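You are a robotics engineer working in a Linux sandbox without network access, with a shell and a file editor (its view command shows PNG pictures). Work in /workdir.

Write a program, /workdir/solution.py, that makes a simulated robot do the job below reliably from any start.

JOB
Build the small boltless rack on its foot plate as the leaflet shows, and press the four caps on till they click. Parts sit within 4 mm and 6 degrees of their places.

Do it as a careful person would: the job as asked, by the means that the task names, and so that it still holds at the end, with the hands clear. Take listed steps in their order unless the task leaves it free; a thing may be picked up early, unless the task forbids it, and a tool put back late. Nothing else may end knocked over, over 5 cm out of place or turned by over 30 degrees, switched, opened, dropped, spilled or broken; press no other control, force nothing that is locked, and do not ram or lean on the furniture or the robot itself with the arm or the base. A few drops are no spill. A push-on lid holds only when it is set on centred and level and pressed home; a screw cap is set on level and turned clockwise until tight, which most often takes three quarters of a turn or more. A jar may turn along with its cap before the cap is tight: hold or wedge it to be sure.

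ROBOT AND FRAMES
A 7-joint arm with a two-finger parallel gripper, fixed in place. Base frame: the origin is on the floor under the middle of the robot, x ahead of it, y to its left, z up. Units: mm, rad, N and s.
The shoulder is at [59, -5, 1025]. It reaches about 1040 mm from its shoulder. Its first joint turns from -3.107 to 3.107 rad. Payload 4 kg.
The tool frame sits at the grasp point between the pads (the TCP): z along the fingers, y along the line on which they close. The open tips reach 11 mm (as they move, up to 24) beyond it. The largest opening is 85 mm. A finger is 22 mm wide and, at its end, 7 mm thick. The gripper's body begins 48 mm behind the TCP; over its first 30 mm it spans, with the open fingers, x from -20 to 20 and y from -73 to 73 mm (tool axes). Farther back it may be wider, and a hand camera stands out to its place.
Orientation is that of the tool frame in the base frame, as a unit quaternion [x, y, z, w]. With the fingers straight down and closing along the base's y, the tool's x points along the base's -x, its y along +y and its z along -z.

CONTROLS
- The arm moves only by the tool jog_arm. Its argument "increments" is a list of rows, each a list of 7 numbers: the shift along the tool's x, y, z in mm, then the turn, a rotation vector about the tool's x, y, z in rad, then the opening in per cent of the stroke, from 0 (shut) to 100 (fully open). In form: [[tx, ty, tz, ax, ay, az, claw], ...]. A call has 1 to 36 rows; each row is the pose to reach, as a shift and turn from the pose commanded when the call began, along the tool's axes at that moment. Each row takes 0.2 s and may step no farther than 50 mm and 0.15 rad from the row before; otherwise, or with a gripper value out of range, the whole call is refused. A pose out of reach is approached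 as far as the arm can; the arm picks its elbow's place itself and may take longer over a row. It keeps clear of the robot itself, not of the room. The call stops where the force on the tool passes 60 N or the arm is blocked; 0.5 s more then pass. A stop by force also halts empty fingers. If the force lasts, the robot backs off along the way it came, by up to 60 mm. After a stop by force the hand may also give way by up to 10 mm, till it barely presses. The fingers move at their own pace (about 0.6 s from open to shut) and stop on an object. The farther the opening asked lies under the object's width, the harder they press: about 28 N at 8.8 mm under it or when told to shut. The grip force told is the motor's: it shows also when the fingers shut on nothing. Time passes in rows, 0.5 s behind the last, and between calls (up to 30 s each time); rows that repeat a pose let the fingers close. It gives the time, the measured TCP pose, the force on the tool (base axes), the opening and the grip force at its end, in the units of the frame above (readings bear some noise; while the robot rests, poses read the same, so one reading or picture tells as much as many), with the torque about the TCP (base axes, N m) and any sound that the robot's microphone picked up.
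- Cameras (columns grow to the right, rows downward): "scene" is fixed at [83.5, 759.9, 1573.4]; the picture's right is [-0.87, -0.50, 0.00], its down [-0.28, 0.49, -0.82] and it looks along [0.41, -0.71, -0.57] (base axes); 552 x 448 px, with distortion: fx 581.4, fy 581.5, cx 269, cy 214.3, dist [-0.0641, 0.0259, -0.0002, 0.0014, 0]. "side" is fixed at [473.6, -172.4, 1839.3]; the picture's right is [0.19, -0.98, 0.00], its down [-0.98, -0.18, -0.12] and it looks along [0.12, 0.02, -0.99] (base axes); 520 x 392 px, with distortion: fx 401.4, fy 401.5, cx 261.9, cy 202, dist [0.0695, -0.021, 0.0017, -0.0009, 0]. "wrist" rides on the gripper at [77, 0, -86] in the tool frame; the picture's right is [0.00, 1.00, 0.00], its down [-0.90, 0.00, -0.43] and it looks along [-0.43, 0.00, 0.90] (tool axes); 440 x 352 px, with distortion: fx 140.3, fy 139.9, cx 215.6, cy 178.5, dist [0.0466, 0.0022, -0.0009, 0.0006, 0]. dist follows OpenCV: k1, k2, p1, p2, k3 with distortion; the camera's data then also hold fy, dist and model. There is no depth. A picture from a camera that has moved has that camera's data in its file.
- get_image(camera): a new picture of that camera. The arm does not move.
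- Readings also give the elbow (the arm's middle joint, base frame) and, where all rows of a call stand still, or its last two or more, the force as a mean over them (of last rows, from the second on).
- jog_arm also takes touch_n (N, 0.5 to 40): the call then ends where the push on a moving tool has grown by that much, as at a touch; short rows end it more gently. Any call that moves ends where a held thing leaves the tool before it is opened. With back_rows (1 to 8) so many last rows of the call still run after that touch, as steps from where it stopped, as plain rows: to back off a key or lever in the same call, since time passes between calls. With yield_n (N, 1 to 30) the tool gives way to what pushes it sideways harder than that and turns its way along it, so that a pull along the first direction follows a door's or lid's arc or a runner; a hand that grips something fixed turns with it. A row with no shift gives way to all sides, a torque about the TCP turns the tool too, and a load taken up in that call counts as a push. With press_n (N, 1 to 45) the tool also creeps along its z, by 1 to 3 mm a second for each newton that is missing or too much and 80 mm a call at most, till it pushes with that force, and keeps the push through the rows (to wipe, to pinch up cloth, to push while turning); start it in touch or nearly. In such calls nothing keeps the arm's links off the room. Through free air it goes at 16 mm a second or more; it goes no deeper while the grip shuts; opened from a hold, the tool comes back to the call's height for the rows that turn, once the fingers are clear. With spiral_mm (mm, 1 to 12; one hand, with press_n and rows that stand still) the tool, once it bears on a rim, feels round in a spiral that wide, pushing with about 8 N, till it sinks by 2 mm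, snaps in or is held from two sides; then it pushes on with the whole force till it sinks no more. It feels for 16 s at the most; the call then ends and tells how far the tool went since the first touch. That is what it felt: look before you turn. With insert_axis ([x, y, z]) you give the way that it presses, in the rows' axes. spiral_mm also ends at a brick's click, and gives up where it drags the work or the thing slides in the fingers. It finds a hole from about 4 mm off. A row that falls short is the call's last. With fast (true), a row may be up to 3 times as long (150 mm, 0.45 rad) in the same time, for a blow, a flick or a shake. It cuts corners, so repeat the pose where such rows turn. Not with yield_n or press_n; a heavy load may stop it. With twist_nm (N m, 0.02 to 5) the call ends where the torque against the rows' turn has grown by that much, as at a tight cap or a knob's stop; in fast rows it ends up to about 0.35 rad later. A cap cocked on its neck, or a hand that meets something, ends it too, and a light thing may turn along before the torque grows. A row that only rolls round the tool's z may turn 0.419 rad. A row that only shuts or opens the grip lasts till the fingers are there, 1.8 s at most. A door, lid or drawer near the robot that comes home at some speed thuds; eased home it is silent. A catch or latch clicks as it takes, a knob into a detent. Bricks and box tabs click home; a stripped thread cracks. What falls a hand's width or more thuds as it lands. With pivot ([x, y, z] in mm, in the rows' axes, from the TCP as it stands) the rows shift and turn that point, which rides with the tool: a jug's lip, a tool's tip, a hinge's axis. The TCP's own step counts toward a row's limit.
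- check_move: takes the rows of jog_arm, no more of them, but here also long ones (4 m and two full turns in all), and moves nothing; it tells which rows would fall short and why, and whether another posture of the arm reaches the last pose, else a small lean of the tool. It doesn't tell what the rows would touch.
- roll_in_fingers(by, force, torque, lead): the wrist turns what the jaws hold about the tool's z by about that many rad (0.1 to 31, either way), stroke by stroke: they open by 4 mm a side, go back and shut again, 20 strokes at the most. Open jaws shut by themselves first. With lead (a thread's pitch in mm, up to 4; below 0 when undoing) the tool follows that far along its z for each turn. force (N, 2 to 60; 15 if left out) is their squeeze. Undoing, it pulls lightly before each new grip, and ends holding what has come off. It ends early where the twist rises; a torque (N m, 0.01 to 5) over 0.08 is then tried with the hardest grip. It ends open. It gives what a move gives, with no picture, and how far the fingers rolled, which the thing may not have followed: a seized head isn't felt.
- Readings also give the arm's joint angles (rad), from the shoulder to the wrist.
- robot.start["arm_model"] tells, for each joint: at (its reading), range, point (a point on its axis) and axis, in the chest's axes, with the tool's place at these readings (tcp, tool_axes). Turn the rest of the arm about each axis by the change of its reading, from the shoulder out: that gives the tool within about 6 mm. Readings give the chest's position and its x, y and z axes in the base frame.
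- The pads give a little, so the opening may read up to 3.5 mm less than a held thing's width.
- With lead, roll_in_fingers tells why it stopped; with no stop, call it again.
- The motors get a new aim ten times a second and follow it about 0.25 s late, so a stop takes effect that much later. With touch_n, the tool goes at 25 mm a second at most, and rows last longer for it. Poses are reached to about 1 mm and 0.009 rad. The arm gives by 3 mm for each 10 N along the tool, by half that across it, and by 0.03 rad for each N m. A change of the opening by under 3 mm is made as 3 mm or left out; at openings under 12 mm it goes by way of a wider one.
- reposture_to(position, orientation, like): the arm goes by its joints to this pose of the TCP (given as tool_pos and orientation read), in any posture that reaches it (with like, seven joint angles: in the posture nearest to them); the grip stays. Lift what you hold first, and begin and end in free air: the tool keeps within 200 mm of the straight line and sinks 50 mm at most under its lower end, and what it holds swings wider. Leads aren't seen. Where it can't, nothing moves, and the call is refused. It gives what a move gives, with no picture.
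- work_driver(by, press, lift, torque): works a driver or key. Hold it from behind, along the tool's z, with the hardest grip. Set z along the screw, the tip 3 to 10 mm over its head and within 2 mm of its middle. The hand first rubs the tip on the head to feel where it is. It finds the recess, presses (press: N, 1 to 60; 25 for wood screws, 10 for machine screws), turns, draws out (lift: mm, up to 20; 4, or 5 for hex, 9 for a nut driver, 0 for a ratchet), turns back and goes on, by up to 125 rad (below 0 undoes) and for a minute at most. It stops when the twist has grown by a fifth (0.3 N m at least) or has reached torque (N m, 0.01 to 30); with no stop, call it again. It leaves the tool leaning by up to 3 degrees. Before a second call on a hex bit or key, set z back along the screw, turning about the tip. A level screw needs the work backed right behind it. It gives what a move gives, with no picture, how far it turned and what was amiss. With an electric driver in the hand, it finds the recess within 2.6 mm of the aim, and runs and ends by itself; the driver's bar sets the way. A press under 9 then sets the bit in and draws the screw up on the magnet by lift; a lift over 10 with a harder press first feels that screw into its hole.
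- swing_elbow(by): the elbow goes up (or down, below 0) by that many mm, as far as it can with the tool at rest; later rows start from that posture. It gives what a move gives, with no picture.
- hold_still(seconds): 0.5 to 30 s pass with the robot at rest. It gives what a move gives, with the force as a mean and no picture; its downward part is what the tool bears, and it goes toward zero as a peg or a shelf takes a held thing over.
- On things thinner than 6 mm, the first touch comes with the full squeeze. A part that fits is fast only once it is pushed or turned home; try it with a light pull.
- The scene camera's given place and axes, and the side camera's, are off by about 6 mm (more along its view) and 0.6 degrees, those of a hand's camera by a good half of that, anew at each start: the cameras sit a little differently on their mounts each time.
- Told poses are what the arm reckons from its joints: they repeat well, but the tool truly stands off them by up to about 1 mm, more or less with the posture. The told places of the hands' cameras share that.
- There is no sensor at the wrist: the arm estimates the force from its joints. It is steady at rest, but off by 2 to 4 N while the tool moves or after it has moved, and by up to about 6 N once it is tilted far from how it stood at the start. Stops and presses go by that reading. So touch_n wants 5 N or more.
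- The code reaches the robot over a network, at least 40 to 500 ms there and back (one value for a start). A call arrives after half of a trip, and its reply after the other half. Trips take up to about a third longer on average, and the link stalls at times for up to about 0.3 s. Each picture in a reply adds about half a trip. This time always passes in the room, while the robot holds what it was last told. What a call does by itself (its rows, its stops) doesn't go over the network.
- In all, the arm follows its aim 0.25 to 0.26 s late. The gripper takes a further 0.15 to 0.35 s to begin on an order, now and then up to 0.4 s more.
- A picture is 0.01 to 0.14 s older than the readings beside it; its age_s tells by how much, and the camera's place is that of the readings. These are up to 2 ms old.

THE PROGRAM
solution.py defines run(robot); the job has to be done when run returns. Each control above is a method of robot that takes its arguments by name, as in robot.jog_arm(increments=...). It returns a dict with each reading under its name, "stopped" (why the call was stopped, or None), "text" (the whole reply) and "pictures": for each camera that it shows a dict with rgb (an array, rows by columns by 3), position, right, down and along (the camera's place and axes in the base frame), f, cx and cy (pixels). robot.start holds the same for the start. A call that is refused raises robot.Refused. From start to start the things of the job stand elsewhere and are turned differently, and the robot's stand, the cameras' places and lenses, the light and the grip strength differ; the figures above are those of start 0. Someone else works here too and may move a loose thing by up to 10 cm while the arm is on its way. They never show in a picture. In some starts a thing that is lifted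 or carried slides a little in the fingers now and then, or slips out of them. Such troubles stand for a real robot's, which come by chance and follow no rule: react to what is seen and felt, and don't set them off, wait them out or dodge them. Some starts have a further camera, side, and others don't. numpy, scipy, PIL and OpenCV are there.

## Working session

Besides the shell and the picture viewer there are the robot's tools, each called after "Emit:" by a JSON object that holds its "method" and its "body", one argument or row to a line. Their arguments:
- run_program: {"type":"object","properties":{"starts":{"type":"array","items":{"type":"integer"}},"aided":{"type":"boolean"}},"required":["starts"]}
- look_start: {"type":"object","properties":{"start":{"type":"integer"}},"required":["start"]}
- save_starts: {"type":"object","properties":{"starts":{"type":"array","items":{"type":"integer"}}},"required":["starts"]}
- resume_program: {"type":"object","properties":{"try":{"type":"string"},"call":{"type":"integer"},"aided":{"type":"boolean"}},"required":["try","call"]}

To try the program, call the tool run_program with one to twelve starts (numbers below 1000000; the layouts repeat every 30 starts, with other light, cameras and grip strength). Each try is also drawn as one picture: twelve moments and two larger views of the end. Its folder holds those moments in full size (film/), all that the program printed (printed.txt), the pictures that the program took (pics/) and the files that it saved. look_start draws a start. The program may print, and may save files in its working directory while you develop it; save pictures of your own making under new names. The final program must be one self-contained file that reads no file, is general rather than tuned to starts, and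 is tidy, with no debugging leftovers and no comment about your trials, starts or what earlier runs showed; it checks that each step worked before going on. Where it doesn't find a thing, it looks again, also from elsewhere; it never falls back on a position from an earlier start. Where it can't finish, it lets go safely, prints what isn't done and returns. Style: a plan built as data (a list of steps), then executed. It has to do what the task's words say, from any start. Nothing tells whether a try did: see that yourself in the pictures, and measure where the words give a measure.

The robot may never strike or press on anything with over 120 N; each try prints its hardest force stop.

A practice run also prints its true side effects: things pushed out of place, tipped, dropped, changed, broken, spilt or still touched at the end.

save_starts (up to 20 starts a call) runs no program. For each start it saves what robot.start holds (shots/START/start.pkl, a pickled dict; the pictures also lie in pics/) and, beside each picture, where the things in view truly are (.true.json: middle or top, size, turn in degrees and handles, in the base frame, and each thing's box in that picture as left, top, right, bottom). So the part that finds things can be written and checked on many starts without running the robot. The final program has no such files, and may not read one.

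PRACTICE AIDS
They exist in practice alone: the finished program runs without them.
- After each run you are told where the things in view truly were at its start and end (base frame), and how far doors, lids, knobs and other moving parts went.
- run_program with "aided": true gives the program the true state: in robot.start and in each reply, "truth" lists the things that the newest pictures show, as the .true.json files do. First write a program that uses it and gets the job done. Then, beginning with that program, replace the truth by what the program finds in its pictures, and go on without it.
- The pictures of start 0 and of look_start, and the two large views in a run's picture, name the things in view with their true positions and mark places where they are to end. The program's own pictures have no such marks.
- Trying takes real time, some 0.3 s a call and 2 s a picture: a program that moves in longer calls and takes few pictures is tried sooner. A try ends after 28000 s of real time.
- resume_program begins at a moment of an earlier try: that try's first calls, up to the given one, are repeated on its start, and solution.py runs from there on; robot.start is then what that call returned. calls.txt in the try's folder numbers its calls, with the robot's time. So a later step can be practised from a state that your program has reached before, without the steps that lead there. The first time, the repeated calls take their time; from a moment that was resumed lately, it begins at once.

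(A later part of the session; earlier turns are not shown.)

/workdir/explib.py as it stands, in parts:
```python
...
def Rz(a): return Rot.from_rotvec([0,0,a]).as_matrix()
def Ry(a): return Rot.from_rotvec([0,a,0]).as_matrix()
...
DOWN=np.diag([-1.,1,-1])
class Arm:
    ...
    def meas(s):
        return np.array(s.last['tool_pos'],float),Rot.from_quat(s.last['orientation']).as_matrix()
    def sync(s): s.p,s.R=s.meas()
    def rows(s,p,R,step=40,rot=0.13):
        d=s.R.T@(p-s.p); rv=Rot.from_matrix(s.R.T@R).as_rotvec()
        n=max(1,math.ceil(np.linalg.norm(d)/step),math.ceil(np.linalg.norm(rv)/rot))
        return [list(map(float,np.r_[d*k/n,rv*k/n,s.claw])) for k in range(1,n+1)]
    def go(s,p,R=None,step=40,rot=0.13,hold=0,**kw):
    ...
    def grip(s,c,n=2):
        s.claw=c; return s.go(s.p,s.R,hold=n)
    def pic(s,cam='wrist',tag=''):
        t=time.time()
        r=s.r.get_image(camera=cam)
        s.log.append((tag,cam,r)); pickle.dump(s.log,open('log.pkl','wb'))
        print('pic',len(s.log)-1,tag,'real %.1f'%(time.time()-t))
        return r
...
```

Emit:
{"method": "run_program", "body": {
  "starts": [11],
  "aided": true
}}

```text
start 11: the program ran to its end; ended at 50 s after 34 calls; force stops 0; side effects: none; picture: runs/004_start11/film.png
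truly, at the start (base frame, mm): rack foot plate middle [700.0, -184.0, 761.0], turned 83.0 degrees; rack post middle [793.0, 107.0, 836.0], turned -77.0 degrees; rack post middle [520.0, -37.0, 820.0], turned 99.0 degrees; rack post middle [626.0, -5.0, 756.0], turned -123.0 degrees; rack post middle [571.0, 156.0, 820.0], turned 142.0 degrees; rack beam middle [474.0, -558.0, 752.0], turned -86.0 degrees; rack beam middle [513.0, -510.0, 752.0], turned -92.0 degrees; rack deck middle [670.0, -522.0, 758.0], turned 20.0 degrees; post cap middle [486.0, -133.0, 748.0], turned 113.0 degrees; post cap middle [553.0, 33.0, 748.0], turned -173.0 degrees; post cap middle [857.0, 127.0, 748.0], turned 132.0 degrees; post cap middle [544.0, -157.0, 748.0], turned 24.0 degrees; post holder middle [740.0, 113.0, 760.0], turned -108.0 degrees
truly, at the end (base frame, mm): rack foot plate middle [700.0, -184.0, 761.0], turned 83.0 degrees; rack post middle [793.0, 107.0, 836.0], turned -77.0 degrees; rack post middle [520.0, -37.0, 820.0], turned 99.0 degrees; rack post middle [626.0, -5.0, 756.0], turned -123.0 degrees; rack post middle [571.0, 156.0, 820.0], turned 142.0 degrees; rack beam middle [474.0, -558.0, 752.0], turned -86.0 degrees; rack beam middle [513.0, -510.0, 752.0], turned -92.0 degrees; rack deck middle [670.0, -522.0, 758.0], turned 20.0 degrees; post cap middle [486.0, -133.0, 748.0], turned 113.0 degrees; post cap middle [553.0, 33.0, 748.0], turned -173.0 degrees; post cap middle [857.0, 127.0, 748.0], turned 132.0 degrees; post cap middle [544.0, -157.0, 748.0], turned 24.0 degrees; rack leaflet middle [990.0, -290.0, 873.0], turned -103.0 degrees
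  -0.7] [ 0.    -0.004  0.004] F [-0.1, -1.4, -0.7] w 85.3 0.1 t 12.2 None real 1.3 []
go [ 745.  -184.   891.6] err [-28.9  10.2  -0.5] [0.    0.    0.004] F [0.0, 0.0, -1.0] w 85.3 0.1 t 14.0 None real 1.0 []
pic 3 plate real 0.5
go [ 745. -184. 1000.] err [-28.6   9.6  -0.2] [-0.002 -0.004  0.002] F [0.5, -1.2, -0.8] w 85.3 0.0 t 16.0 None real 0.7 []
go [ 703.2 -139.1 1000. ] err [-28.6  10.3  -0.4] [-0.0044 -0.0041  0.0043] F [0.4, -0.7, 1.0] w 85.3 0.0 t 19.1 None real 1.0 []
go [ 703.2 -139.1  891.6] err [-29.    9.8  -1.1] [-0.0029 -0.0027  0.0043] F [0.9, 0.5, 0.7] w 85.3 0.1 t 20.6 None real 0.8 []
pic 4 plate real 0.5
go [ 703.2 -139.1 1000. ] err [-29.    9.8  -0.4] [-0.0044 -0.0041  0.0029] F [0.5, -0.3, -0.8] w 85.3 0.0 t 22.2 None real 0.8 []
go [ 722.3 -522.  1000. ] err [-41.4 243.9  -1.7] [-0.0041 -0.0062  0.9157] F [-0.4, 0.4, -0.1] w 85.3 0.0 t 24.6 None real 1.6 []
go [ 722.3 -522.   842.2] err [-40.5 244.   -1. ] [-0.0041 -0.0083  0.9157] F [-1.2, -0.1, 0.4] w 85.3 0.2 t 26.8 None real 1.6 []
pic 5 deck real 0.6
go [ 722.3 -522.  1000. ] err [-41.3 244.7  -1.3] [-0.0083 -0.0041  0.9157] F [0.2, -0.6, -1.0] w 85.3 0.1 t 29.0 None real 1.2 []
go [ 688.9 -570.7 1000. ] err [ -7.8 285.4  -2.1] [-1.890e-02  1.500e-03  1.932e+00] F [0.4, 1.4, -0.2] w 85.3 0.1 t 31.5 None real 2.5 []
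go [ 688.9 -570.7  842.2] err [ -5.  284.3  -2.2] [-1.500e-02 -1.100e-03  1.932e+00] F [0.0, -0.4, 0.9] w 85.3 0.0 t 33.7 None real 1.5 []
pic 6 deck real 0.7
go [ 688.9 -570.7 1000. ] err [ -7.8 285.2  -2. ] [-1.890e-02  1.500e-03  1.932e+00] F [0.1, 0.3, 0.2] w 85.3 0.0 t 36.4 None real 1.6 []
go [ 568.2 -510.  1000. ] err [110.5 216.3  -2.6] [-0.0164 -0.0123  0.8163] F [-0.1, 0.3, -0.2] w 85.3 0.0 t 37.6 None real 1.6 []
go [ 568.2 -510.   822.4] err [113.9 214.2  -3.1] [-0.0144 -0.0123  0.8145] F [-0.3, 0.8, -0.6] w 85.3 0.0 t 39.9 None real 1.9 []
pic 7 beam real 0.6
go [ 568.2 -510.  1000. ] err [110.6 215.6  -2.5] [-0.0185 -0.0123  0.8126] F [-0.6, 0.2, -0.5] w 85.3 0.0 t 42.1 None real 1.4 []
go [ 516.9 -565.  1000. ] err [160.6 262.1  -3.5] [-0.0345  0.0022  2.1237] F [-0.4, -0.1, 0.4] w 85.3 0.0 t 44.2 None real 1.7 []
go [ 516.9 -565.   822.4] err [165.8 260.8  -3.2] [-3.0900e-02 -1.1000e-03  2.1238e+00] F [-0.3, -0.1, 0.5] w 85.3 0.1 t 46.5 None real 1.7 []
pic 8 beam real 0.6
go [ 516.9 -565.  1050. ] err [159.9 263.1 -46.5] [-3.9600e-02  3.0000e-04  2.1243e+00] F [0.8, -0.1, -2.3] w 85.3 0.1 t 49.4 None real 1.5 []
pic 9  real 0.9
pic 10  real 0.6
```

```bash
cd /workdir/runs/004_start11; ls . pics; head -c 6000 printed.txt | cut -c1-600; cat calls.txt | cut -c1-200 | head -20
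```

```text
.:
calls.txt
film
film.png
log.pkl
pics
printed.txt
solution.py

pics:
000_scene.json
000_scene.png
000_side.json
000_side.png
000_wrist.json
000_wrist.png
002_wrist.json
002_wrist.png
004_wrist.json
004_wrist.png
007_wrist.json
007_wrist.png
013_wrist.json
013_wrist.png
018_wrist.json
018_wrist.png
023_wrist.json
023_wrist.png
028_wrist.json
028_wrist.png
033_wrist.json
033_wrist.png
038_wrist.json
038_wrist.png
041_scene.json
041_scene.png
042_side.json
042_side.png
dict_keys(['stopped', 'text', 'time', 'tool_pos', 'orientation', 'wrist_force', 'wrist_torque', 'width', 'grip_force', 'joint angles', 'elbow', 'chest position', 'chest axes', 'truth', 'pictures', 'arm_model'])
[{'name': 'rack foot plate', 'centre': [700.0, -184.0, 761.0], 'size': [290.0, 170.0, 42.0], 'yaw': 83.0, 'tilt': 0, 'foot_top_z': [740.0, 782.0]}, {'name': 'rack post', 'centre': [793.0, 107.0, 836.0], 'size': [36.0, 20.0, 160.0], 'yaw': -77.0, 'tilt': 0, 'foot_top_z': [756.0, 916.0]}, {'name': 'rack post', 'centre': [520.0, -37.0, 820.0], 'size': [36.0, 20.0, 160.0], 'yaw': 99.0, 'tilt': 0, 'foot_top_z': [740.0, 900.0]}, {'name': 'rack post', 'centre': [626.0, -5.0, 756.0], 'size': [36.0, 20.0, 160.0], 'yaw': -123.0, 'tilt': 85, 'foot_top_z': [732.0, 780.0]}, {'name': 'rack post', 'centre': 
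go [ 500. -100. 1050.] err [-0.5 -0.3  0.4] [-0.004 -0.002  0.   ] F [0.4, -0.6, -1.2] w 85.3 0.1 t 1.0 None real 0.4 []
time: 1.0
tool_pos: [499.5, -100.3, 1050.4]
orientation: [0.0, 1.0, -0.002, 0.001]
wrist_force: [0.4, -0.6, -1.2]
wrist_torque: [0.15, -0.09, -0.04]
width: 85.3
grip_force: 0.1
joint angles: [0.227, 0.38, 0.672, 1.44, -0.234, 1.4, -2.691]
elbow: [217.0, 29.0, 1414.0]
joints allow a turn about the tool's z of: [1.047, -6.283]
chest position: [0.1, 0.1, 1024.8]
chest axes: [[1.0, 0.0, 0.0], [0.0, 1.0, 0.0], [0.0, 0.0, 1.0]]
dict_keys(['stopped', 'text', 'time', 'tool_pos', 'orientation', 'wrist_force', 'wrist_torque', 'width', 'grip_force', 'joint angles', 'elbow', "joints allow a turn about the tool's z of", 'chest position', 'chest axes', 'truth', 'pictures'])
pic 0 hi real 0.5
taken
dict_keys(['stopped', 'text', 'taken', 'truth', 'pictures'])
go [ 500. -100. 1050.] err [-0.3 -0.3  0.1] [-0.002  0.     0.   ] F [1.3, -1.2, -0.9] w 0.0 23.2 t 3.7 None real 0.9 []
pic 1 shut real 0.5
go [ 500. -100. 1050.] err [-0.3 -0.3  0.1] [-0.002  0.     0.   ] F [1.3, -1.2, -1.0] w 34.0 0.0 t 5.7 None real 0.6 []
pic 2 40 real 0.7
go [ 500. -100. 1050.] err [-0.3 -0.3  0.1] [-0.002  0.     0.   ] F [1.5, -1.2, -0.8] w 85.3 0.0 t 8.1 None real 0.7 []
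go [ 500. -100. 1000.] err [ 0.  -0.3 -0.2] [0.    0.002 0.   ] F [0.1, -0.1, 1.4] w 85.3 0.1 t 9.2 None real 0.5 []
go [ 745. -184. 1000.] err [-28.7  10.1  -0.7] [ 0.    -0.004  0.004] F [-0.1, -1.4, -0.7] w 85.3 0.1 t 12.2 None real 1.3 []
go [ 745.  -184.   891.6] err [-28.9  10.2  -0.5] [0.    0.    0.004] F [0.0, 0.0, -1.0] w 85.3 0.1 t 14.0 None real 1.0 []
pic 3 plate real 0.5
go [ 745. -184. 1000.] err [-28.6   9.6  -0.2] [-0.002 -0.004  0.002] F [0.5, -1.2, -0.8] w 85.3 0.0 t 16.0 None real 0.7 []
go [ 703.2 -139.1 1000. ] err [-28.6  10.3  -0.4] [-0.0044 -0.0041  0.0043] F [0.4, -0.7, 1.0] w 85.3 0.0 t 19.1 None real 1.0 []
go [ 703.2 -139.1  891.6] err [-29.    9.8  -1.1] [-0.0029 -0.0027  0.0043] F [0.9, 0.5, 0.7] w 85.3 0.1 t 20.6 None real 0.8 []
pic 4 plate real 0.5
go [ 703.2 -139.1 1000. ] err [-29.    9.8  -0.4] [-0.0044 -0.0041  0.0029] F [0.5, -0.3, -0.8] w 85.3 0.0 t 22.2 None real 0.8 []
go [ 722.3 -522.  1000. ] err [-41.4 243.9  -1.7] [-0.0041 -0.0062  0.9157] F [-0.4, 0.4, -0.1] w 85.3 0.0 t 24.6 None real 1.6 []
go [ 722.3 -522.   842.2] err [-40.5 244.   -1. ] [-0.0041 -0.0083  0.9157] F [-1.2, -0.1, 0.4] w 85.3 0.2 t 26.8 None real 1.6 []
pic 5 deck real 0.6
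go [ 722.3 -522.  1000. ] err [-41.3 244.7  -1.3] [-0.0083 -0.0041  0.9157] F [0.2, -0.6, -1.0] w 85.3 0.1 t 29.0 None real 1.2 []
go [ 688.9 -570.7 1000. ] err [ -7.8 285.4  -2.1] [-1.890e-02  1.500e-03  1.932e+00] F [0.4, 1.4, -0.2] w 85.3 0.1 t 31.5 None real 2.5 []
go [ 688.9 -570.7  842.2] err [ -5.  284.3  -2.2] [-1.500e-02 -1.100e-03  1.932e+00] F [0.0, -0.4, 0.9] w 85.3 0.0 t 33.7 None real 1.5 []
pic 6 deck real 0.7
go [ 688.9 -570.7 1000. ] err [ -7.8 285.2  -2. ] [-1.890e-02  1.500e-03  1.932e+00] F [0.1, 0.3, 0.2] w 85.3 0.0 t 36.4 None real 1.6 []
go [ 568.2 -510.  1000. ] err [110.5 216.3  -2.6] [-0.0164 -0.0123  0.8163] F [-0.1, 0.3, -0.2] w 85.3 0.0 t 37.6 None real 1.6 []
go [ 568.2 -510.   822.4] err [113.9 214.2  -3.1] [-0.0144 -0.0123  0.8145] F [-0.3, 0.8, -0.6] w 85.3 0.0 t 39.9 None real 1.9 []
pic 7 beam real 0.6
go [ 568.2 -510.  1000. ] err [110.6 215.6  -2.5] [-0.0185 -0.0123  0.8126] F [-0.6, 0.2, -0.5] w 85.3 0.0 t 42.1 None real 1.4 []
go [ 516.9 -565.  1000. ] err [160.6 262.1  -3.5] [-0.0345  0.0022  2.1237] F [-0.4, -0.1, 0.4] w 85.3 0.0 t 44.2 None real 1.7 []
go [ 516.9 -565.   822.4] err [165.8 260.8  -3.2] [-3.0900e-02 -1.1000e-03  2.1238e+00] F [-0.3, -0.1, 0.5] w 85.3 0.1 t 46.5 None real 1.7 []
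pic 8 beam real 0.6
go [ 516.9 -565.  1050. ] err [159.9 263.1 -46.5] [-3.9600e-02  3.0000e-04  2.1243e+00] F [0.8, -0.1, -2.3] w 85.3 0.1 t 49.4 None real 1.5 []
pic 9  real 0.9
pic 10  real 0.6
1 1.0 s jog_arm
2 1.2 s get_image
3 3.7 s jog_arm
4 3.9 s get_image
5 5.7 s jog_arm
6 5.9 s get_image
7 8.1 s jog_arm
8 9.2 s jog_arm
9 12.2 s jog_arm
10 14.0 s jog_arm
11 14.2 s get_image
12 16.0 s jog_arm
13 19.1 s jog_arm
14 20.6 s jog_arm
15 20.8 s get_image
16 22.2 s jog_arm
17 24.6 s jog_arm
18 26.8 s jog_arm
19 27.0 s get_image
20 29.0 s jog_arm
```

```bash
cd /workdir; cat >> explib.py <<'E'
def rodr(a,t):
    K=np.array([[0,-a[2],a[1]],[a[2],0,-a[0]],[-a[1],a[0],0]])
    return np.eye(3)+math.sin(t)*K+(1-math.cos(t))*K@K
class Kin:
    def __init__(s,start):
        m=start['arm_model']; s.q0=np.array(m['at']); s.rng=np.array(m['range'])
        c=np.array(start['chest position'])
        s.pt=np.array(m['point'])+c; s.ax=np.array(m['axis']); s.ax/=np.linalg.norm(s.ax,axis=1)[:,None]
        s.tcp=np.array(m['tcp'])+c; s.R0=np.array(m['tool_axes']).T
    def fk(s,q):
        R=np.eye(3); t=np.zeros(3); P=[];A=[]
        for i in range(7):
            P.append(R@s.pt[i]+t); A.append(R@s.ax[i])
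            Ri=rodr(s.ax[i],q[i]-s.q0[i]); t=t+R@(s.pt[i]-Ri@s.pt[i]); R=R@Ri
        return R@s.tcp+t,R@s.R0,np.array(P),np.array(A)
E
cat > k.py <<'E'
from explib import *
s=pickle.load(open('shots/11/start.pkl','rb'))
k=Kin(s)
np.set_printoptions(precision=3,suppress=True)
p,R,P,A=k.fk(np.zeros(7)); print(p);print(R);print(P);print(A)
for n in range(0,30,3):
    t=pickle.load(open(f'shots/{n}/start.pkl','rb'))
    p,R,P,A=k.fk(t['arm_model']['at']); print(p-t['tool_pos'],Kin(t).fk(np.zeros(7))[0])
E
python3 k.py
cat explib.py > solution.py; cat >> solution.py <<'E'
def run(robot):
    a=Arm(robot)
    def chk(p,R):
        r=robot.check_move(increments=a.rows(np.array(p,float),R,1000,1.5)); print('CHK',p,{k:v for k,v in r.items() if k not in('truth','text')}); print(r['text'])
    chk([500,-100,1050],DOWN)
    chk([800,-100,1050],DOWN)
    chk([500,-100,1050],Rz(-2)@DOWN)
    chk([500,-100,1050],Rz(2)@DOWN)
    r=a.go([800,-154,1028],DOWN); print(r['text']); a.sync()
    r=a.go([500,-154,1050],DOWN); print(r['text'])
    def rp(p,R,like=None):
        kw={} if like is None else dict(like=like)
        t=time.time()
        try:
            r=robot.reposture_to(position=list(map(float,p)),orientation=list(map(float,Rot.from_matrix(R).as_quat())),**kw); a.last=r; a.p=np.array(p,float);a.R=R; print('RP',time.time()-t,r['text'])
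        except robot.Refused as e: print('REF',e)
    rp([500,-154,1100],Rz(np.pi)@DOWN,[0.3,0.4,0,1.4,0,1.3,0])
    r=a.go([600,-154,1100]); print(r['text'])
    r=a.go([500,300,1100]); print(r['text'])
    r=a.go([500,300,1100],Rz(np.pi+1.5)@DOWN); print(r['text'])
    r=a.go([500,300,1100],Rz(np.pi+3)@DOWN); print(r['text'])
    r=a.go([500,300,1100],Rz(np.pi+4.5)@DOWN); print(r['text']); a.sync()
    c=robot.start['pictures']['scene']
    for i,yaw in enumerate([np.pi,np.pi/2,0.3]):
        p=c['position']+c['along']*520-[0,0,70]
        rp(p,Rz(yaw)@DOWN); a.pic('scene')
    a.grip(25); a.pic('scene')
    rp(p,Rz(np.pi/2)@DOWN); a.pic('scene')
E
```

```text
[  60.065    1.426 2069.413]
[[-1.  0.  0.]
 [-0. -1. -0.]
 [ 0. -0.  1.]]
[[  60.1      0.1    896.4  ]
 [  60.063   -5.315 1024.8  ]
 [  60.1    -11.629 1235.215]
 [  60.114   -5.225 1445.54 ]
 [  60.044    1.108 1653.996]
 [  60.068    1.273 1759.913]
 [  60.065    1.426 1927.413]]
[[ 0.  0.  1.]
 [ 0.  1.  0.]
 [-0.  0. -1.]
 [ 0.  1. -0.]
 [-0.  0. -1.]
 [-0.  1. -0.]
 [-0.  0. -1.]]
[ 0.161  0.119 -0.099] [  60.295    1.437 2069.429]
[-0.024  0.149  0.228] [  59.841    1.392 2069.284]
[ 0.18   0.082 -0.013] [  60.011    1.547 2069.61 ]
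[ 0.274  0.141 -0.127] [  59.806    1.514 2069.407]
[-0.166  0.105  0.113] [  59.91     1.325 2069.474]
[0.168 0.144 0.02 ] [  60.103    1.361 2069.425]
[ 0.049 -0.069 -0.016] [  59.912    1.249 2069.664]
[-0.04   0.205  0.038] [  59.963    1.286 2069.374]
[0.172 0.193 0.029] [  60.149    1.349 2069.358]
[-0.053  0.452 -0.032] [  59.9      1.509 2069.189]
```

Emit:
{"method": "run_program", "body": {
  "starts": [11]
}}

```text
start 11: the program ran to its end; ended at 58 s after 22 calls; force stops 0; side effects: none; picture: runs/005_start11/film.png
truly, at the start (base frame, mm): rack foot plate middle [700.0, -184.0, 761.0], turned 83.0 degrees; rack post middle [793.0, 107.0, 836.0], turned -77.0 degrees; rack post middle [520.0, -37.0, 820.0], turned 99.0 degrees; rack post middle [626.0, -5.0, 756.0], turned -123.0 degrees; rack post middle [571.0, 156.0, 820.0], turned 142.0 degrees; rack beam middle [474.0, -558.0, 752.0], turned -86.0 degrees; rack beam middle [513.0, -510.0, 752.0], turned -92.0 degrees; rack deck middle [670.0, -522.0, 758.0], turned 20.0 degrees; post cap middle [486.0, -133.0, 748.0], turned 113.0 degrees; post cap middle [553.0, 33.0, 748.0], turned -173.0 degrees; post cap middle [857.0, 127.0, 748.0], turned 132.0 degrees; post cap middle [544.0, -157.0, 748.0], turned 24.0 degrees; post holder middle [740.0, 113.0, 760.0], turned -108.0 degrees
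truly, at the end (base frame, mm): rack foot plate middle [700.0, -184.0, 761.0], turned 83.0 degrees; rack post middle [793.0, 107.0, 836.0], turned -77.0 degrees; rack post middle [520.0, -37.0, 820.0], turned 99.0 degrees; rack post middle [626.0, -5.0, 756.0], turned -123.0 degrees; rack post middle [571.0, 156.0, 820.0], turned 142.0 degrees; rack beam middle [474.0, -558.0, 752.0], turned -86.0 degrees; rack beam middle [513.0, -510.0, 752.0], turned -92.0 degrees; rack deck middle [670.0, -522.0, 758.0], turned 20.0 degrees; post cap middle [486.0, -133.0, 748.0], turned 113.0 degrees; post cap middle [553.0, 33.0, 748.0], turned -173.0 degrees; post cap middle [857.0, 127.0, 748.0], turned 132.0 degrees; post cap middle [544.0, -157.0, 748.0], turned 24.0 degrees; post holder middle [740.0, 113.0, 760.0], turned -108.0 degrees
[0.0, 0.0, 1.0]]
go [ 500.  300. 1100.] err [-1.   0.1 -0.8] [ 0.0041 -0.0019 -0.2135] F [0.3, -0.6, 0.3] w 85.3 0.1 t 30.9 None real 3.3 []
time: 30.9
tool_pos: [499.0, 300.1, 1099.2]
orientation: [-0.542, 0.841, 0.001, 0.002]
wrist_force: [0.3, -0.6, 0.3]
wrist_torque: [0.14, 0.04, 0.02]
width: 85.3
grip_force: 0.1
joint angles: [0.147, 0.998, -1.777, 0.925, 1.19, 2.049, 3.06]
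elbow: [409.0, 37.9, 1257.9]
out of reach, approached as far as the arm can: row 11 (row 11: joint 6, 7 at its end (1 is at the shoulder); short by 1.0 mm and 0.087 rad)
joints allow a turn about the tool's z of: [6.283, 0.0]
chest position: [0.1, 0.1, 1024.8]
chest axes: [[1.0, 0.0, 0.0], [0.0, 1.0, 0.0], [0.0, 0.0, 1.0]]
RP 4.295242786407471 time: 41.0
tool_pos: [587.0, 155.3, 1024.4]
orientation: [1.0, -0.001, -0.001, 0.002]
wrist_force: [-0.7, 2.0, -0.6]
wrist_torque: [-0.27, -0.03, -0.01]
width: 85.3
grip_force: 0.1
joint angles: [0.497, 0.616, 0.421, 1.101, -0.236, 1.473, -0.124]
elbow: [278.1, 112.0, 1367.0]
chest position: [0.1, 0.1, 1024.8]
chest axes: [[1.0, 0.0, 0.0], [0.0, 1.0, 0.0], [0.0, 0.0, 1.0]]
pic 0  real 0.8
RP 2.178983688354492 time: 46.4
tool_pos: [586.4, 155.9, 1023.7]
orientation: [-0.707, 0.707, -0.001, 0.001]
wrist_force: [0.0, -0.6, -0.5]
wrist_torque: [-0.05, -0.02, 0.05]
width: 85.3
grip_force: 0.1
joint angles: [0.635, 0.653, 0.714, 1.119, -0.412, 1.504, -1.574]
elbow: [272.9, 147.9, 1356.0]
chest position: [0.1, 0.1, 1024.8]
chest axes: [[1.0, 0.0, 0.0], [0.0, 1.0, 0.0], [0.0, 0.0, 1.0]]
pic 1  real 0.9
RP 1.445080041885376 time: 50.9
tool_pos: [586.5, 156.3, 1024.2]
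orientation: [-0.151, 0.988, 0.0, 0.002]
wrist_force: [-0.9, -1.0, 0.9]
wrist_torque: [0.07, -0.09, -0.02]
width: 85.3
grip_force: 0.0
joint angles: [0.752, 0.726, 1.011, 1.126, -0.599, 1.571, -2.719]
elbow: [273.0, 187.1, 1335.9]
chest position: [0.1, 0.1, 1024.8]
chest axes: [[1.0, 0.0, 0.0], [0.0, 1.0, 0.0], [0.0, 0.0, 1.0]]
pic 2  real 0.7
go [ 586.5  155.6 1024. ] err [-0.   0.5  0.1] [ 0.0006 -0.004   0.0033] F [-1.0, -0.9, 0.8] w 21.6 0.0 t 53.3 None real 1.2 []
pic 3  real 0.6
RP 1.1743175983428955 time: 57.1
tool_pos: [586.8, 155.7, 1024.3]
orientation: [0.707, -0.707, 0.0, -0.003]
wrist_force: [-0.9, -0.5, 0.1]
wrist_torque: [0.01, -0.14, -0.02]
width: 21.6
grip_force: 0.1
joint angles: [0.37, 0.595, 0.169, 1.107, -0.096, 1.445, -1.789]
elbow: [282.0, 81.2, 1373.0]
chest position: [0.1, 0.1, 1024.8]
chest axes: [[1.0, 0.0, 0.0], [0.0, 1.0, 0.0], [0.0, 0.0, 1.0]]
pic 4  real 0.7
```

```bash
cd /workdir/runs/005_start11; grep -v -E "^(chest|wrist_|width|grip_f|time|orientation)" printed.txt | head -64 | cut -c1-420; cd /workdir; cat > mont.py <<'E'
import pickle,sys,numpy as np
from PIL import Image,ImageDraw
def mont(ims,cols,out='v1.png',tags=None):
    w=max(i.size[0] for i in ims);h=max(i.size[1] for i in ims)
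    rows=(len(ims)+cols-1)//cols
    W=Image.new('RGB',(cols*w,rows*h))
    for k,i in enumerate(ims):
        if tags: ImageDraw.Draw(i).text((3,3),str(tags[k]),fill=(255,0,0))
        W.paste(i,((k%cols)*w,(k//cols)*h))
    W.save(out)
def load(run):
    import glob
    return [(t,r['pictures'][c],r) for t,c,r in pickle.load(open(glob.glob(f'runs/{run}*/log.pkl')[0],'rb'))]
E
python3 -c "
from mont import *
L=load('005')
mont([Image.fromarray(p['rgb']).crop((110,20,440,330)).resize((594,558),Image.BICUBIC) for t,p,r in L],3)
L=load('004')
mont([Image.fromarray(p['rgb']).resize((880,704),Image.BICUBIC) for t,p,r in [L[i] for i in (1,2,3,4)]],2,'v2.png')
"
```

```text
CHK [500, -100, 1050] {'stopped': None, 'every row is in reach': '', 'pictures': {}}
every row is in reach
CHK [800, -100, 1050] {'stopped': None, 'would fall short': 'row 1 (row 1: the arm is stretched; short by 95.0 mm and 0.0 rad; no clear posture reaches the last pose from here; it does with the tool turned by [0.0, -0.524, 0.0] rad about the base axes)', 'pictures': {}}
would fall short: row 1 (row 1: the arm is stretched; short by 95.0 mm and 0.0 rad; no clear posture reaches the last pose from here; it does with the tool turned by [0.0, -0.524, 0.0] rad about the base axes)
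CHK [500, -100, 1050] {'stopped': None, 'would fall short': 'row 2 (row 2: joint 6, 7 at its end (1 is at the shoulder); short by 27.0 mm and 0.855 rad; another posture of the arm reaches the last pose)', 'pictures': {}}
would fall short: row 2 (row 2: joint 6, 7 at its end (1 is at the shoulder); short by 27.0 mm and 0.855 rad; another posture of the arm reaches the last pose)
CHK [500, -100, 1050] {'stopped': None, 'every row is in reach': '', 'pictures': {}}
every row is in reach
go [ 800. -154. 1028.] err [-93.1  -0.1  -0.3] [0.    0.002 0.   ] F [-2.1, 0.4, 0.6] w 85.3 0.1 t 3.2 None real 0.8 []
tool_pos: [706.9, -154.1, 1027.7]
joint angles: [-0.222, 1.107, 0.56, 0.044, -0.548, 1.998, -2.894]
elbow: [427.1, -89.1, 1210.2]
out of reach, approached as far as the arm can: row 5 (row 5: joint 4 at its end (1 is at the shoulder); short by 13.0 mm and 0.0 rad)
joints allow a turn about the tool's z of: [0.175, -5.934]
go [ 500. -154. 1050.] err [ 0.1  0.8 -0.3] [ 0.    -0.002  0.002] F [0.4, -1.3, -0.5] w 85.3 0.1 t 6.0 None real 0.7 []
tool_pos: [500.1, -153.2, 1049.7]
joint angles: [0.103, 0.422, 0.684, 1.389, -0.265, 1.421, -2.562]
elbow: [236.1, 10.9, 1406.8]
joints allow a turn about the tool's z of: [1.047, -6.283]
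RP 2.6648197174072266 time: 15.5
tool_pos: [500.0, -154.5, 1099.6]
joint angles: [-0.103, 0.375, 0.372, 1.236, -0.131, 1.553, 0.456]
elbow: [214.9, -22.3, 1415.1]
go [ 600. -154. 1100.] err [-0.2  0.   0.1] [-0.004  0.004  0.002] F [-1.7, 0.3, -0.3] w 85.3 0.0 t 16.9 None real 0.6 []
tool_pos: [599.8, -154.0, 1100.1]
joint angles: [-0.141, 0.644, 0.347, 0.791, -0.204, 1.735, 0.391]
elbow: [311.0, -41.0, 1360.0]
joints allow a turn about the tool's z of: [3.665, -2.967]
go [ 500.  300. 1100.] err [ 0.7 -1.2  0.4] [-0.002  0.     0.   ] F [0.0, -1.3, -0.3] w 85.3 0.1 t 20.7 None real 1.1 []
tool_pos: [500.7, 298.8, 1100.4]
joint angles: [0.712, 0.548, 0.246, 0.946, -0.126, 1.66, -0.511]
elbow: [231.0, 140.1, 1383.0]
joints allow a turn about the tool's z of: [2.793, -3.84]
go [ 500.  300. 1100.] err [ 0.  -0.6  0.4] [-0.0001 -0.0028 -0.0014] F [0.2, -0.3, -0.2] w 85.3 0.0 t 23.8 None real 1.1 []
tool_pos: [500.0, 299.4, 1100.4]
joint angles: [0.574, 0.546, -0.047, 0.946, 0.028, 1.648, 0.888]
elbow: [246.2, 113.9, 1385.1]
joints allow a turn about the tool's z of: [4.363, -2.443]
go [ 500.  300. 1100.] err [-0.5  0.7  0.3] [-0.0041 -0.0017 -0.0005] F [1.3, -1.6, -1.2] w 85.3 0.1 t 27.7 None real 1.1 []
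tool_pos: [499.5, 300.7, 1100.3]
joint angles: [0.428, 0.578, -0.377, 0.929, 0.208, 1.669, 2.272]
elbow: [270.0, 89.0, 1378.9]
joints allow a turn about the tool's z of: [5.76, -0.873]
go [ 500.  300. 1100.] err [-1.   0.1 -0.8] [ 0.0041 -0.0019 -0.2135] F [0.3, -0.6, 0.3] w 85.3 0.1 t 30.9 None real 3.3 []
tool_pos: [499.0, 300.1, 1099.2]
joint angles: [0.147, 0.998, -1.777, 0.925, 1.19, 2.049, 3.06]
elbow: [409.0, 37.9, 1257.9]
out of reach, approached as far as the arm can: row 11 (row 11: joint 6, 7 at its end (1 is at the shoulder); short by 1.0 mm and 0.087 rad)
joints allow a turn about the tool's z of: [6.283, 0.0]
RP 4.295242786407471 time: 41.0
tool_pos: [587.0, 155.3, 1024.4]
joint angles: [0.497, 0.616, 0.421, 1.101, -0.236, 1.473, -0.124]
elbow: [278.1, 112.0, 1367.0]
pic 0  real 0.8
RP 2.178983688354492 time: 46.4
tool_pos: [586.4, 155.9, 1023.7]
joint angles: [0.635, 0.653, 0.714, 1.119, -0.412, 1.504, -1.574]
elbow: [272.9, 147.9, 1356.0]
pic 1  real 0.9
RP 1.445080041885376 time: 50.9
tool_pos: [586.5, 156.3, 1024.2]
joint angles: [0.752, 0.726, 1.011, 1.126, -0.599, 1.571, -2.719]
elbow: [273.0, 187.1, 1335.9]
pic 2  real 0.7
```

View /workdir/v1.png

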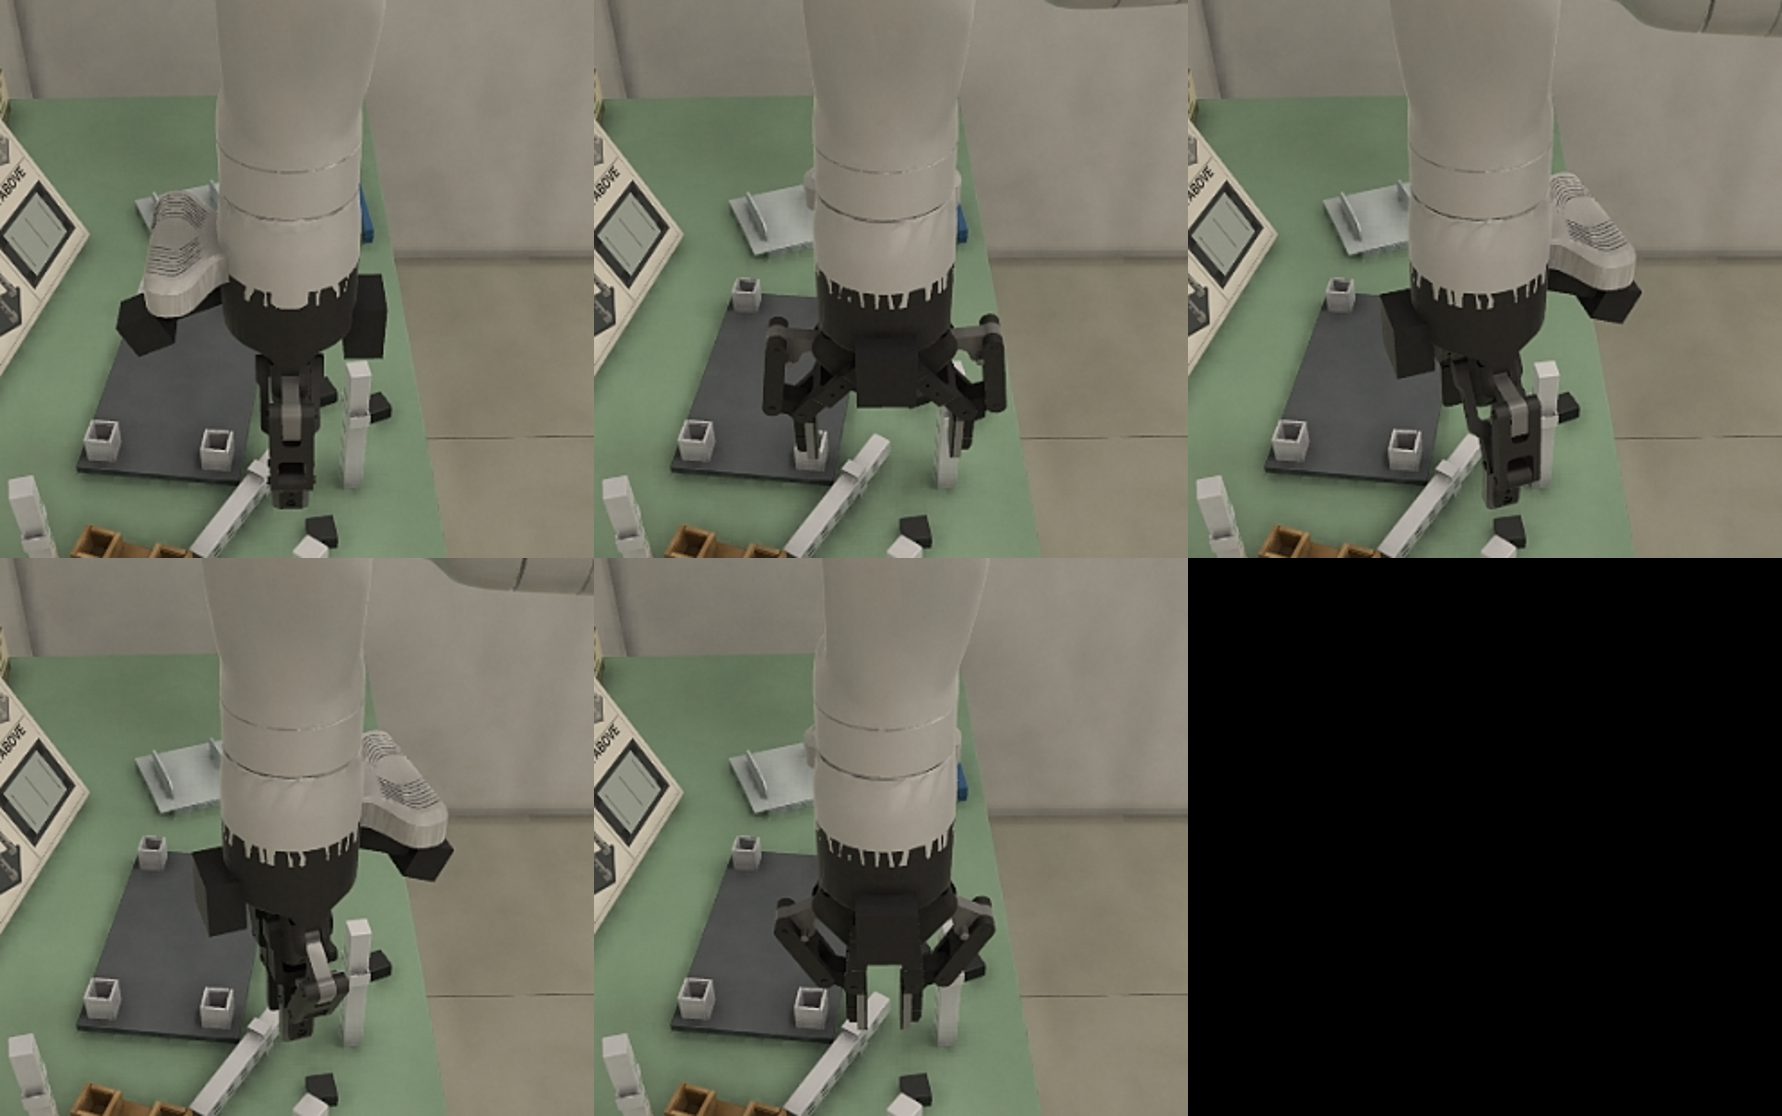

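View /workdir/v2.png

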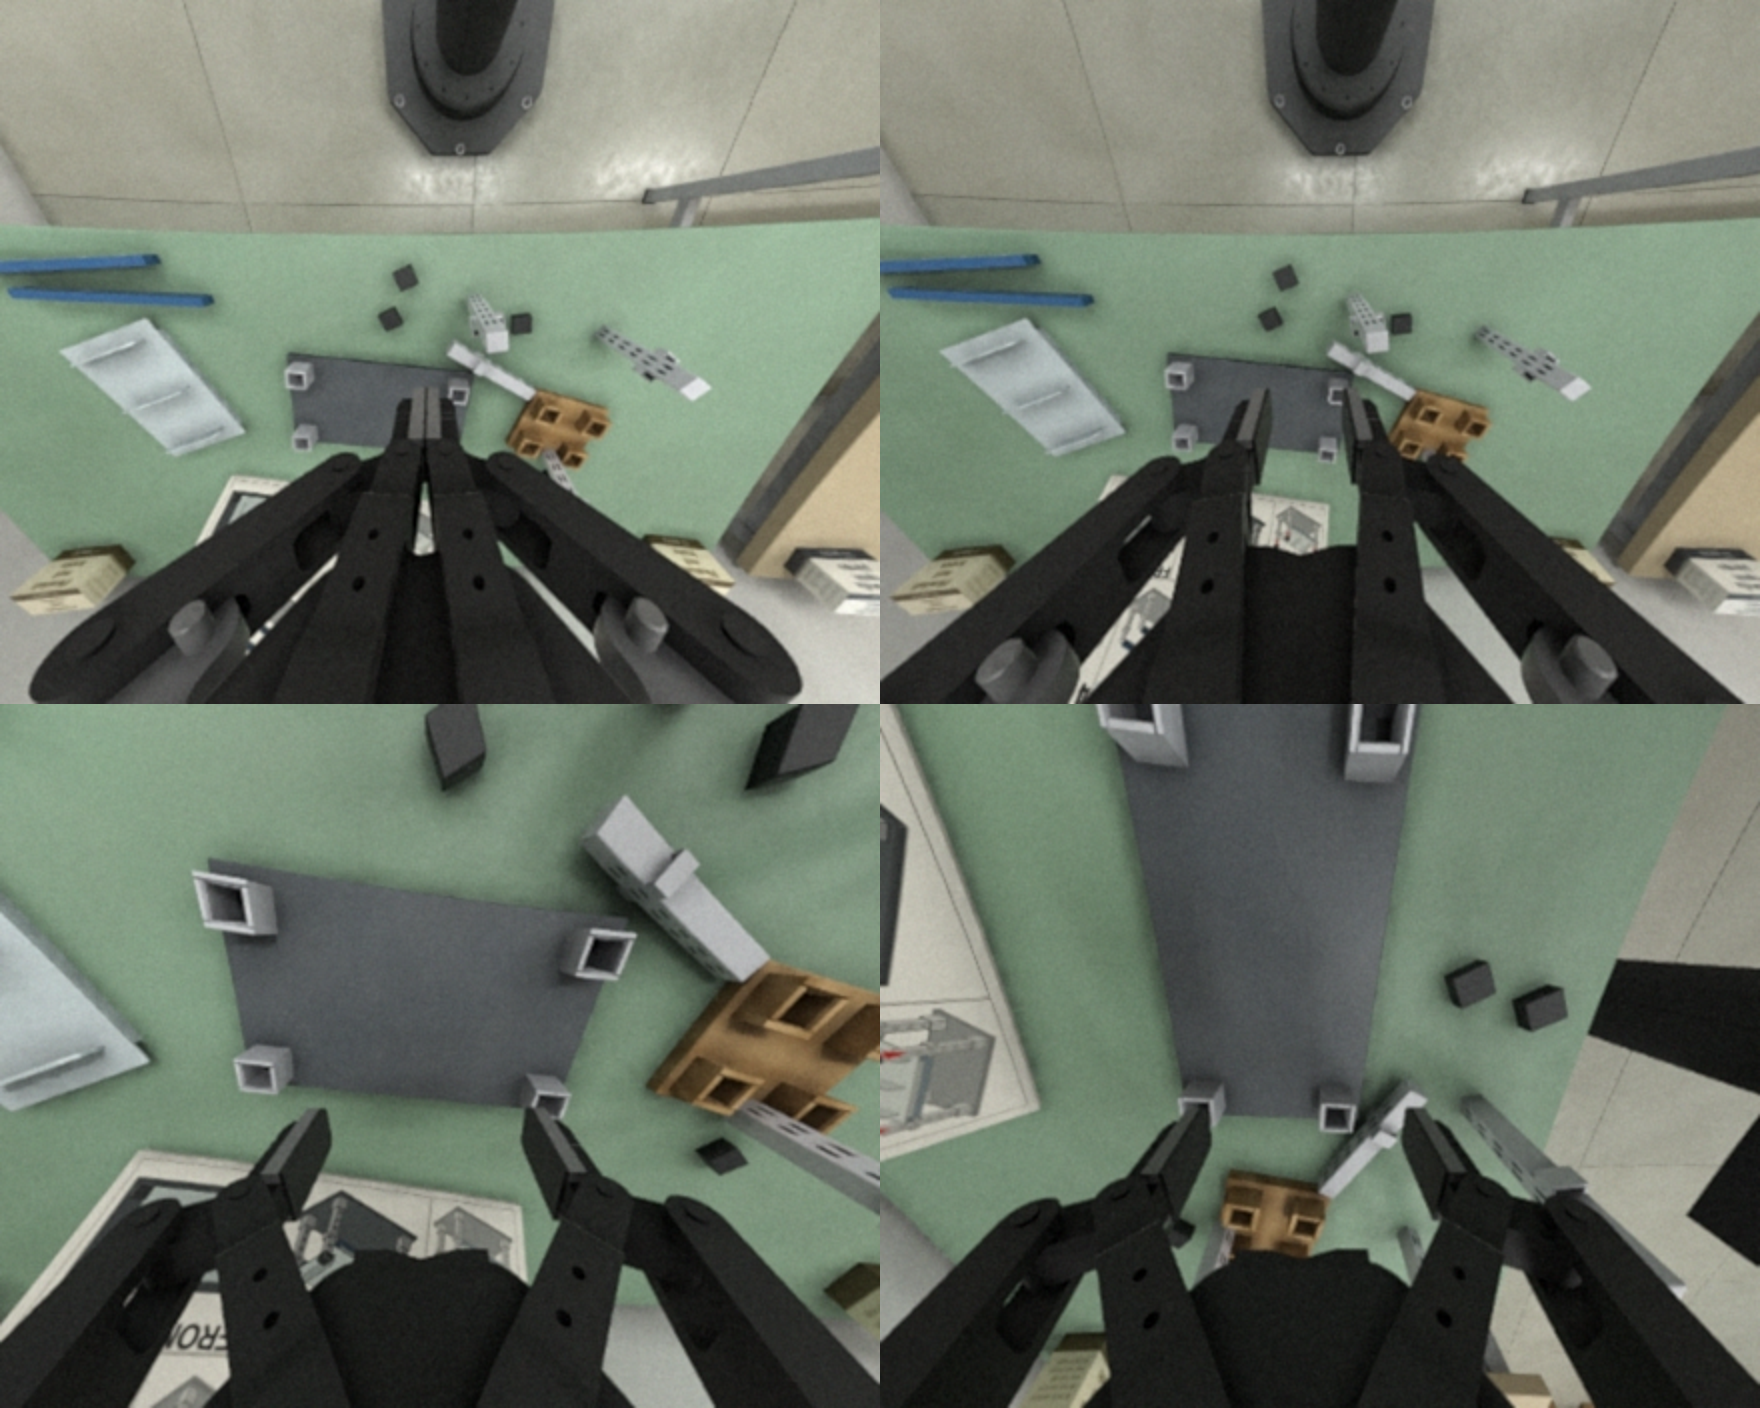

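```bash
cd /workdir; cat >> explib.py <<'E'
S=np.array([60,0,1024.8])
def nominal(p,R):
    W=p-309.5*R[:,2]-S; q1=math.atan2(W[1],W[0]); r=math.hypot(W[0],W[1]); d=min(734.9,np.linalg.norm(W))
    a,b=420.8,314.4
    q4=math.acos(np.clip((d*d-a*a-b*b)/(2*a*b),-1,1)); q2=math.atan2(r,W[2])-math.atan2(b*math.sin(q4),a+b*math.cos(q4))
    M=(Rz(q1)@Ry(q2+q4)).T@R@np.diag([-1.,-1,1])
    q6=math.acos(np.clip(M[2,2],-1,1)); q5=-math.atan2(M[1,2],M[0,2]); q7=-math.atan2(M[2,1],-M[2,0])
    return np.array([q1,q2,0,q4,q5,q6,q7]),np.linalg.norm(W)
def rp(a,p,R):
    q,d=nominal(np.array(p,float),R)
    r=a.r.reposture_to(position=list(map(float,p)),orientation=list(map(float,Rot.from_matrix(R).as_quat())),like=list(map(float,np.clip(q,-3,3))))
    a.last=r; a.p=np.array(p,float);a.R=R
    print('RP',np.round(p),np.round(q,2),round(d),r['joint angles'],r['time'],r['stopped'])
def graspR(yaw_close,tilt=0,near=None):
    # closing axis at yaw_close; lean outward
    best=None
    for f in (0,np.pi):
        R=Rz(yaw_close-np.pi/2+f)@Ry(-tilt)@Rz(np.pi)@DOWN
        sc=R[:2,0]@(np.array(near[:2])-S[:2])
        if best is None or sc>best[0]: best=(sc,R)
    return best[1]
E
cat explib.py > solution.py; cat >> solution.py <<'E'
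def run(robot):
    a=Arm(robot)
    T=robot.start['truth']
    c=robot.start['pictures']['scene']
    def near(name,xy): return min([t for t in T if t['name']==name],key=lambda t:np.hypot(t['centre'][0]-xy[0],t['centre'][1]-xy[1]))
    def pick(p,R,opening):
        rp(a,[min(p[0],600),p[1]*0.85,1080],R); a.grip(opening); a.go(p-R[:,2]*60); a.pic('wrist','pre'); a.go(p,step=15); a.grip(0,3); a.pic('wrist','grip'); a.go(p+[0,0,30],step=15);a.go([min(p[0],600),p[1]*0.85,1100]); a.pic('wrist','lifted')
    def put(p,R,opening):
        rp(a,[min(p[0],600),p[1]*0.85,1100],R); a.go(p+[0,0,30]); a.go(p+[0,0,0.5],step=10); a.grip(opening); a.go(p-R[:,2]*60); a.go([min(p[0],600),p[1]*0.85,1080])
    def show(tag,z,x,local,dist,rolls):
        z=z/np.linalg.norm(z); x=x-z*(x@z); x/=np.linalg.norm(x)
        for r in rolls:
            R=np.c_[x,np.cross(z,x),z]@Rz(r)
            p=c['position']+c['along']*dist-R@np.array(local)
            try: rp(a,p,R)
            except robot.Refused as e: print('REF',e); continue
            a.go(p,hold=1); a.pic('scene',tag); a.log[-1][2]['tool']=(a.meas()); 
    zx=-c['right'] if c['right'][0]<0 else c['right']
    up=-c['down']
    t=near('rack post',(520,-37)); p=np.array(t['centre'])+[0,0,78]; R=graspR(np.radians(t['yaw']),0,p)
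    pick(p,R,50); show('post',zx,up,[0,0,60],230,[0,0.8,1.57]); show('post',zx-0.6*c['along'],up,[0,0,100],200,[0.5]); show('post',zx+0.8*c['along'],up,[0,0,60],230,[0.3]); put(p,R,50)
    t=near('post cap',(486,-133)); p=np.array(t['centre'])+[0,0,17]; R=graspR(np.radians(t['yaw']),0,p)
    pick(p,R,55); show('cap',zx-1.5*c['along'],up,[0,0,20],160,[0]); show('cap',zx,up,[0,0,20],170,[1.57]); put(p,R,55)
    t=near('rack beam',(513,-510)); p=np.array(t['centre'])+[0,0,20]; R=graspR(np.radians(t['yaw']+90),0,p)
    pick(p,R,35); show('beam',zx,up,[0,0,20],300,[0]); show('beam',zx,up,[95,0,20],170,[0]); show('beam',zx-1.5*c['along'],up,[95,0,20],170,[0]);  put(p,R,35)
    t=near('rack deck',(670,-522)); p=np.array(t['centre'])+[0,0,22]; R=graspR(np.radians(t['yaw']),0.45,p)
    pick(p,R,35); show('deck',zx-1.0*c['along'],up,[0,0,30],300,[0]); show('deck',zx,up,[0,0,30],330,[0,1.57]);  put(p,R,35)
    a.pic('side')
E
```

```text
(no output)
```

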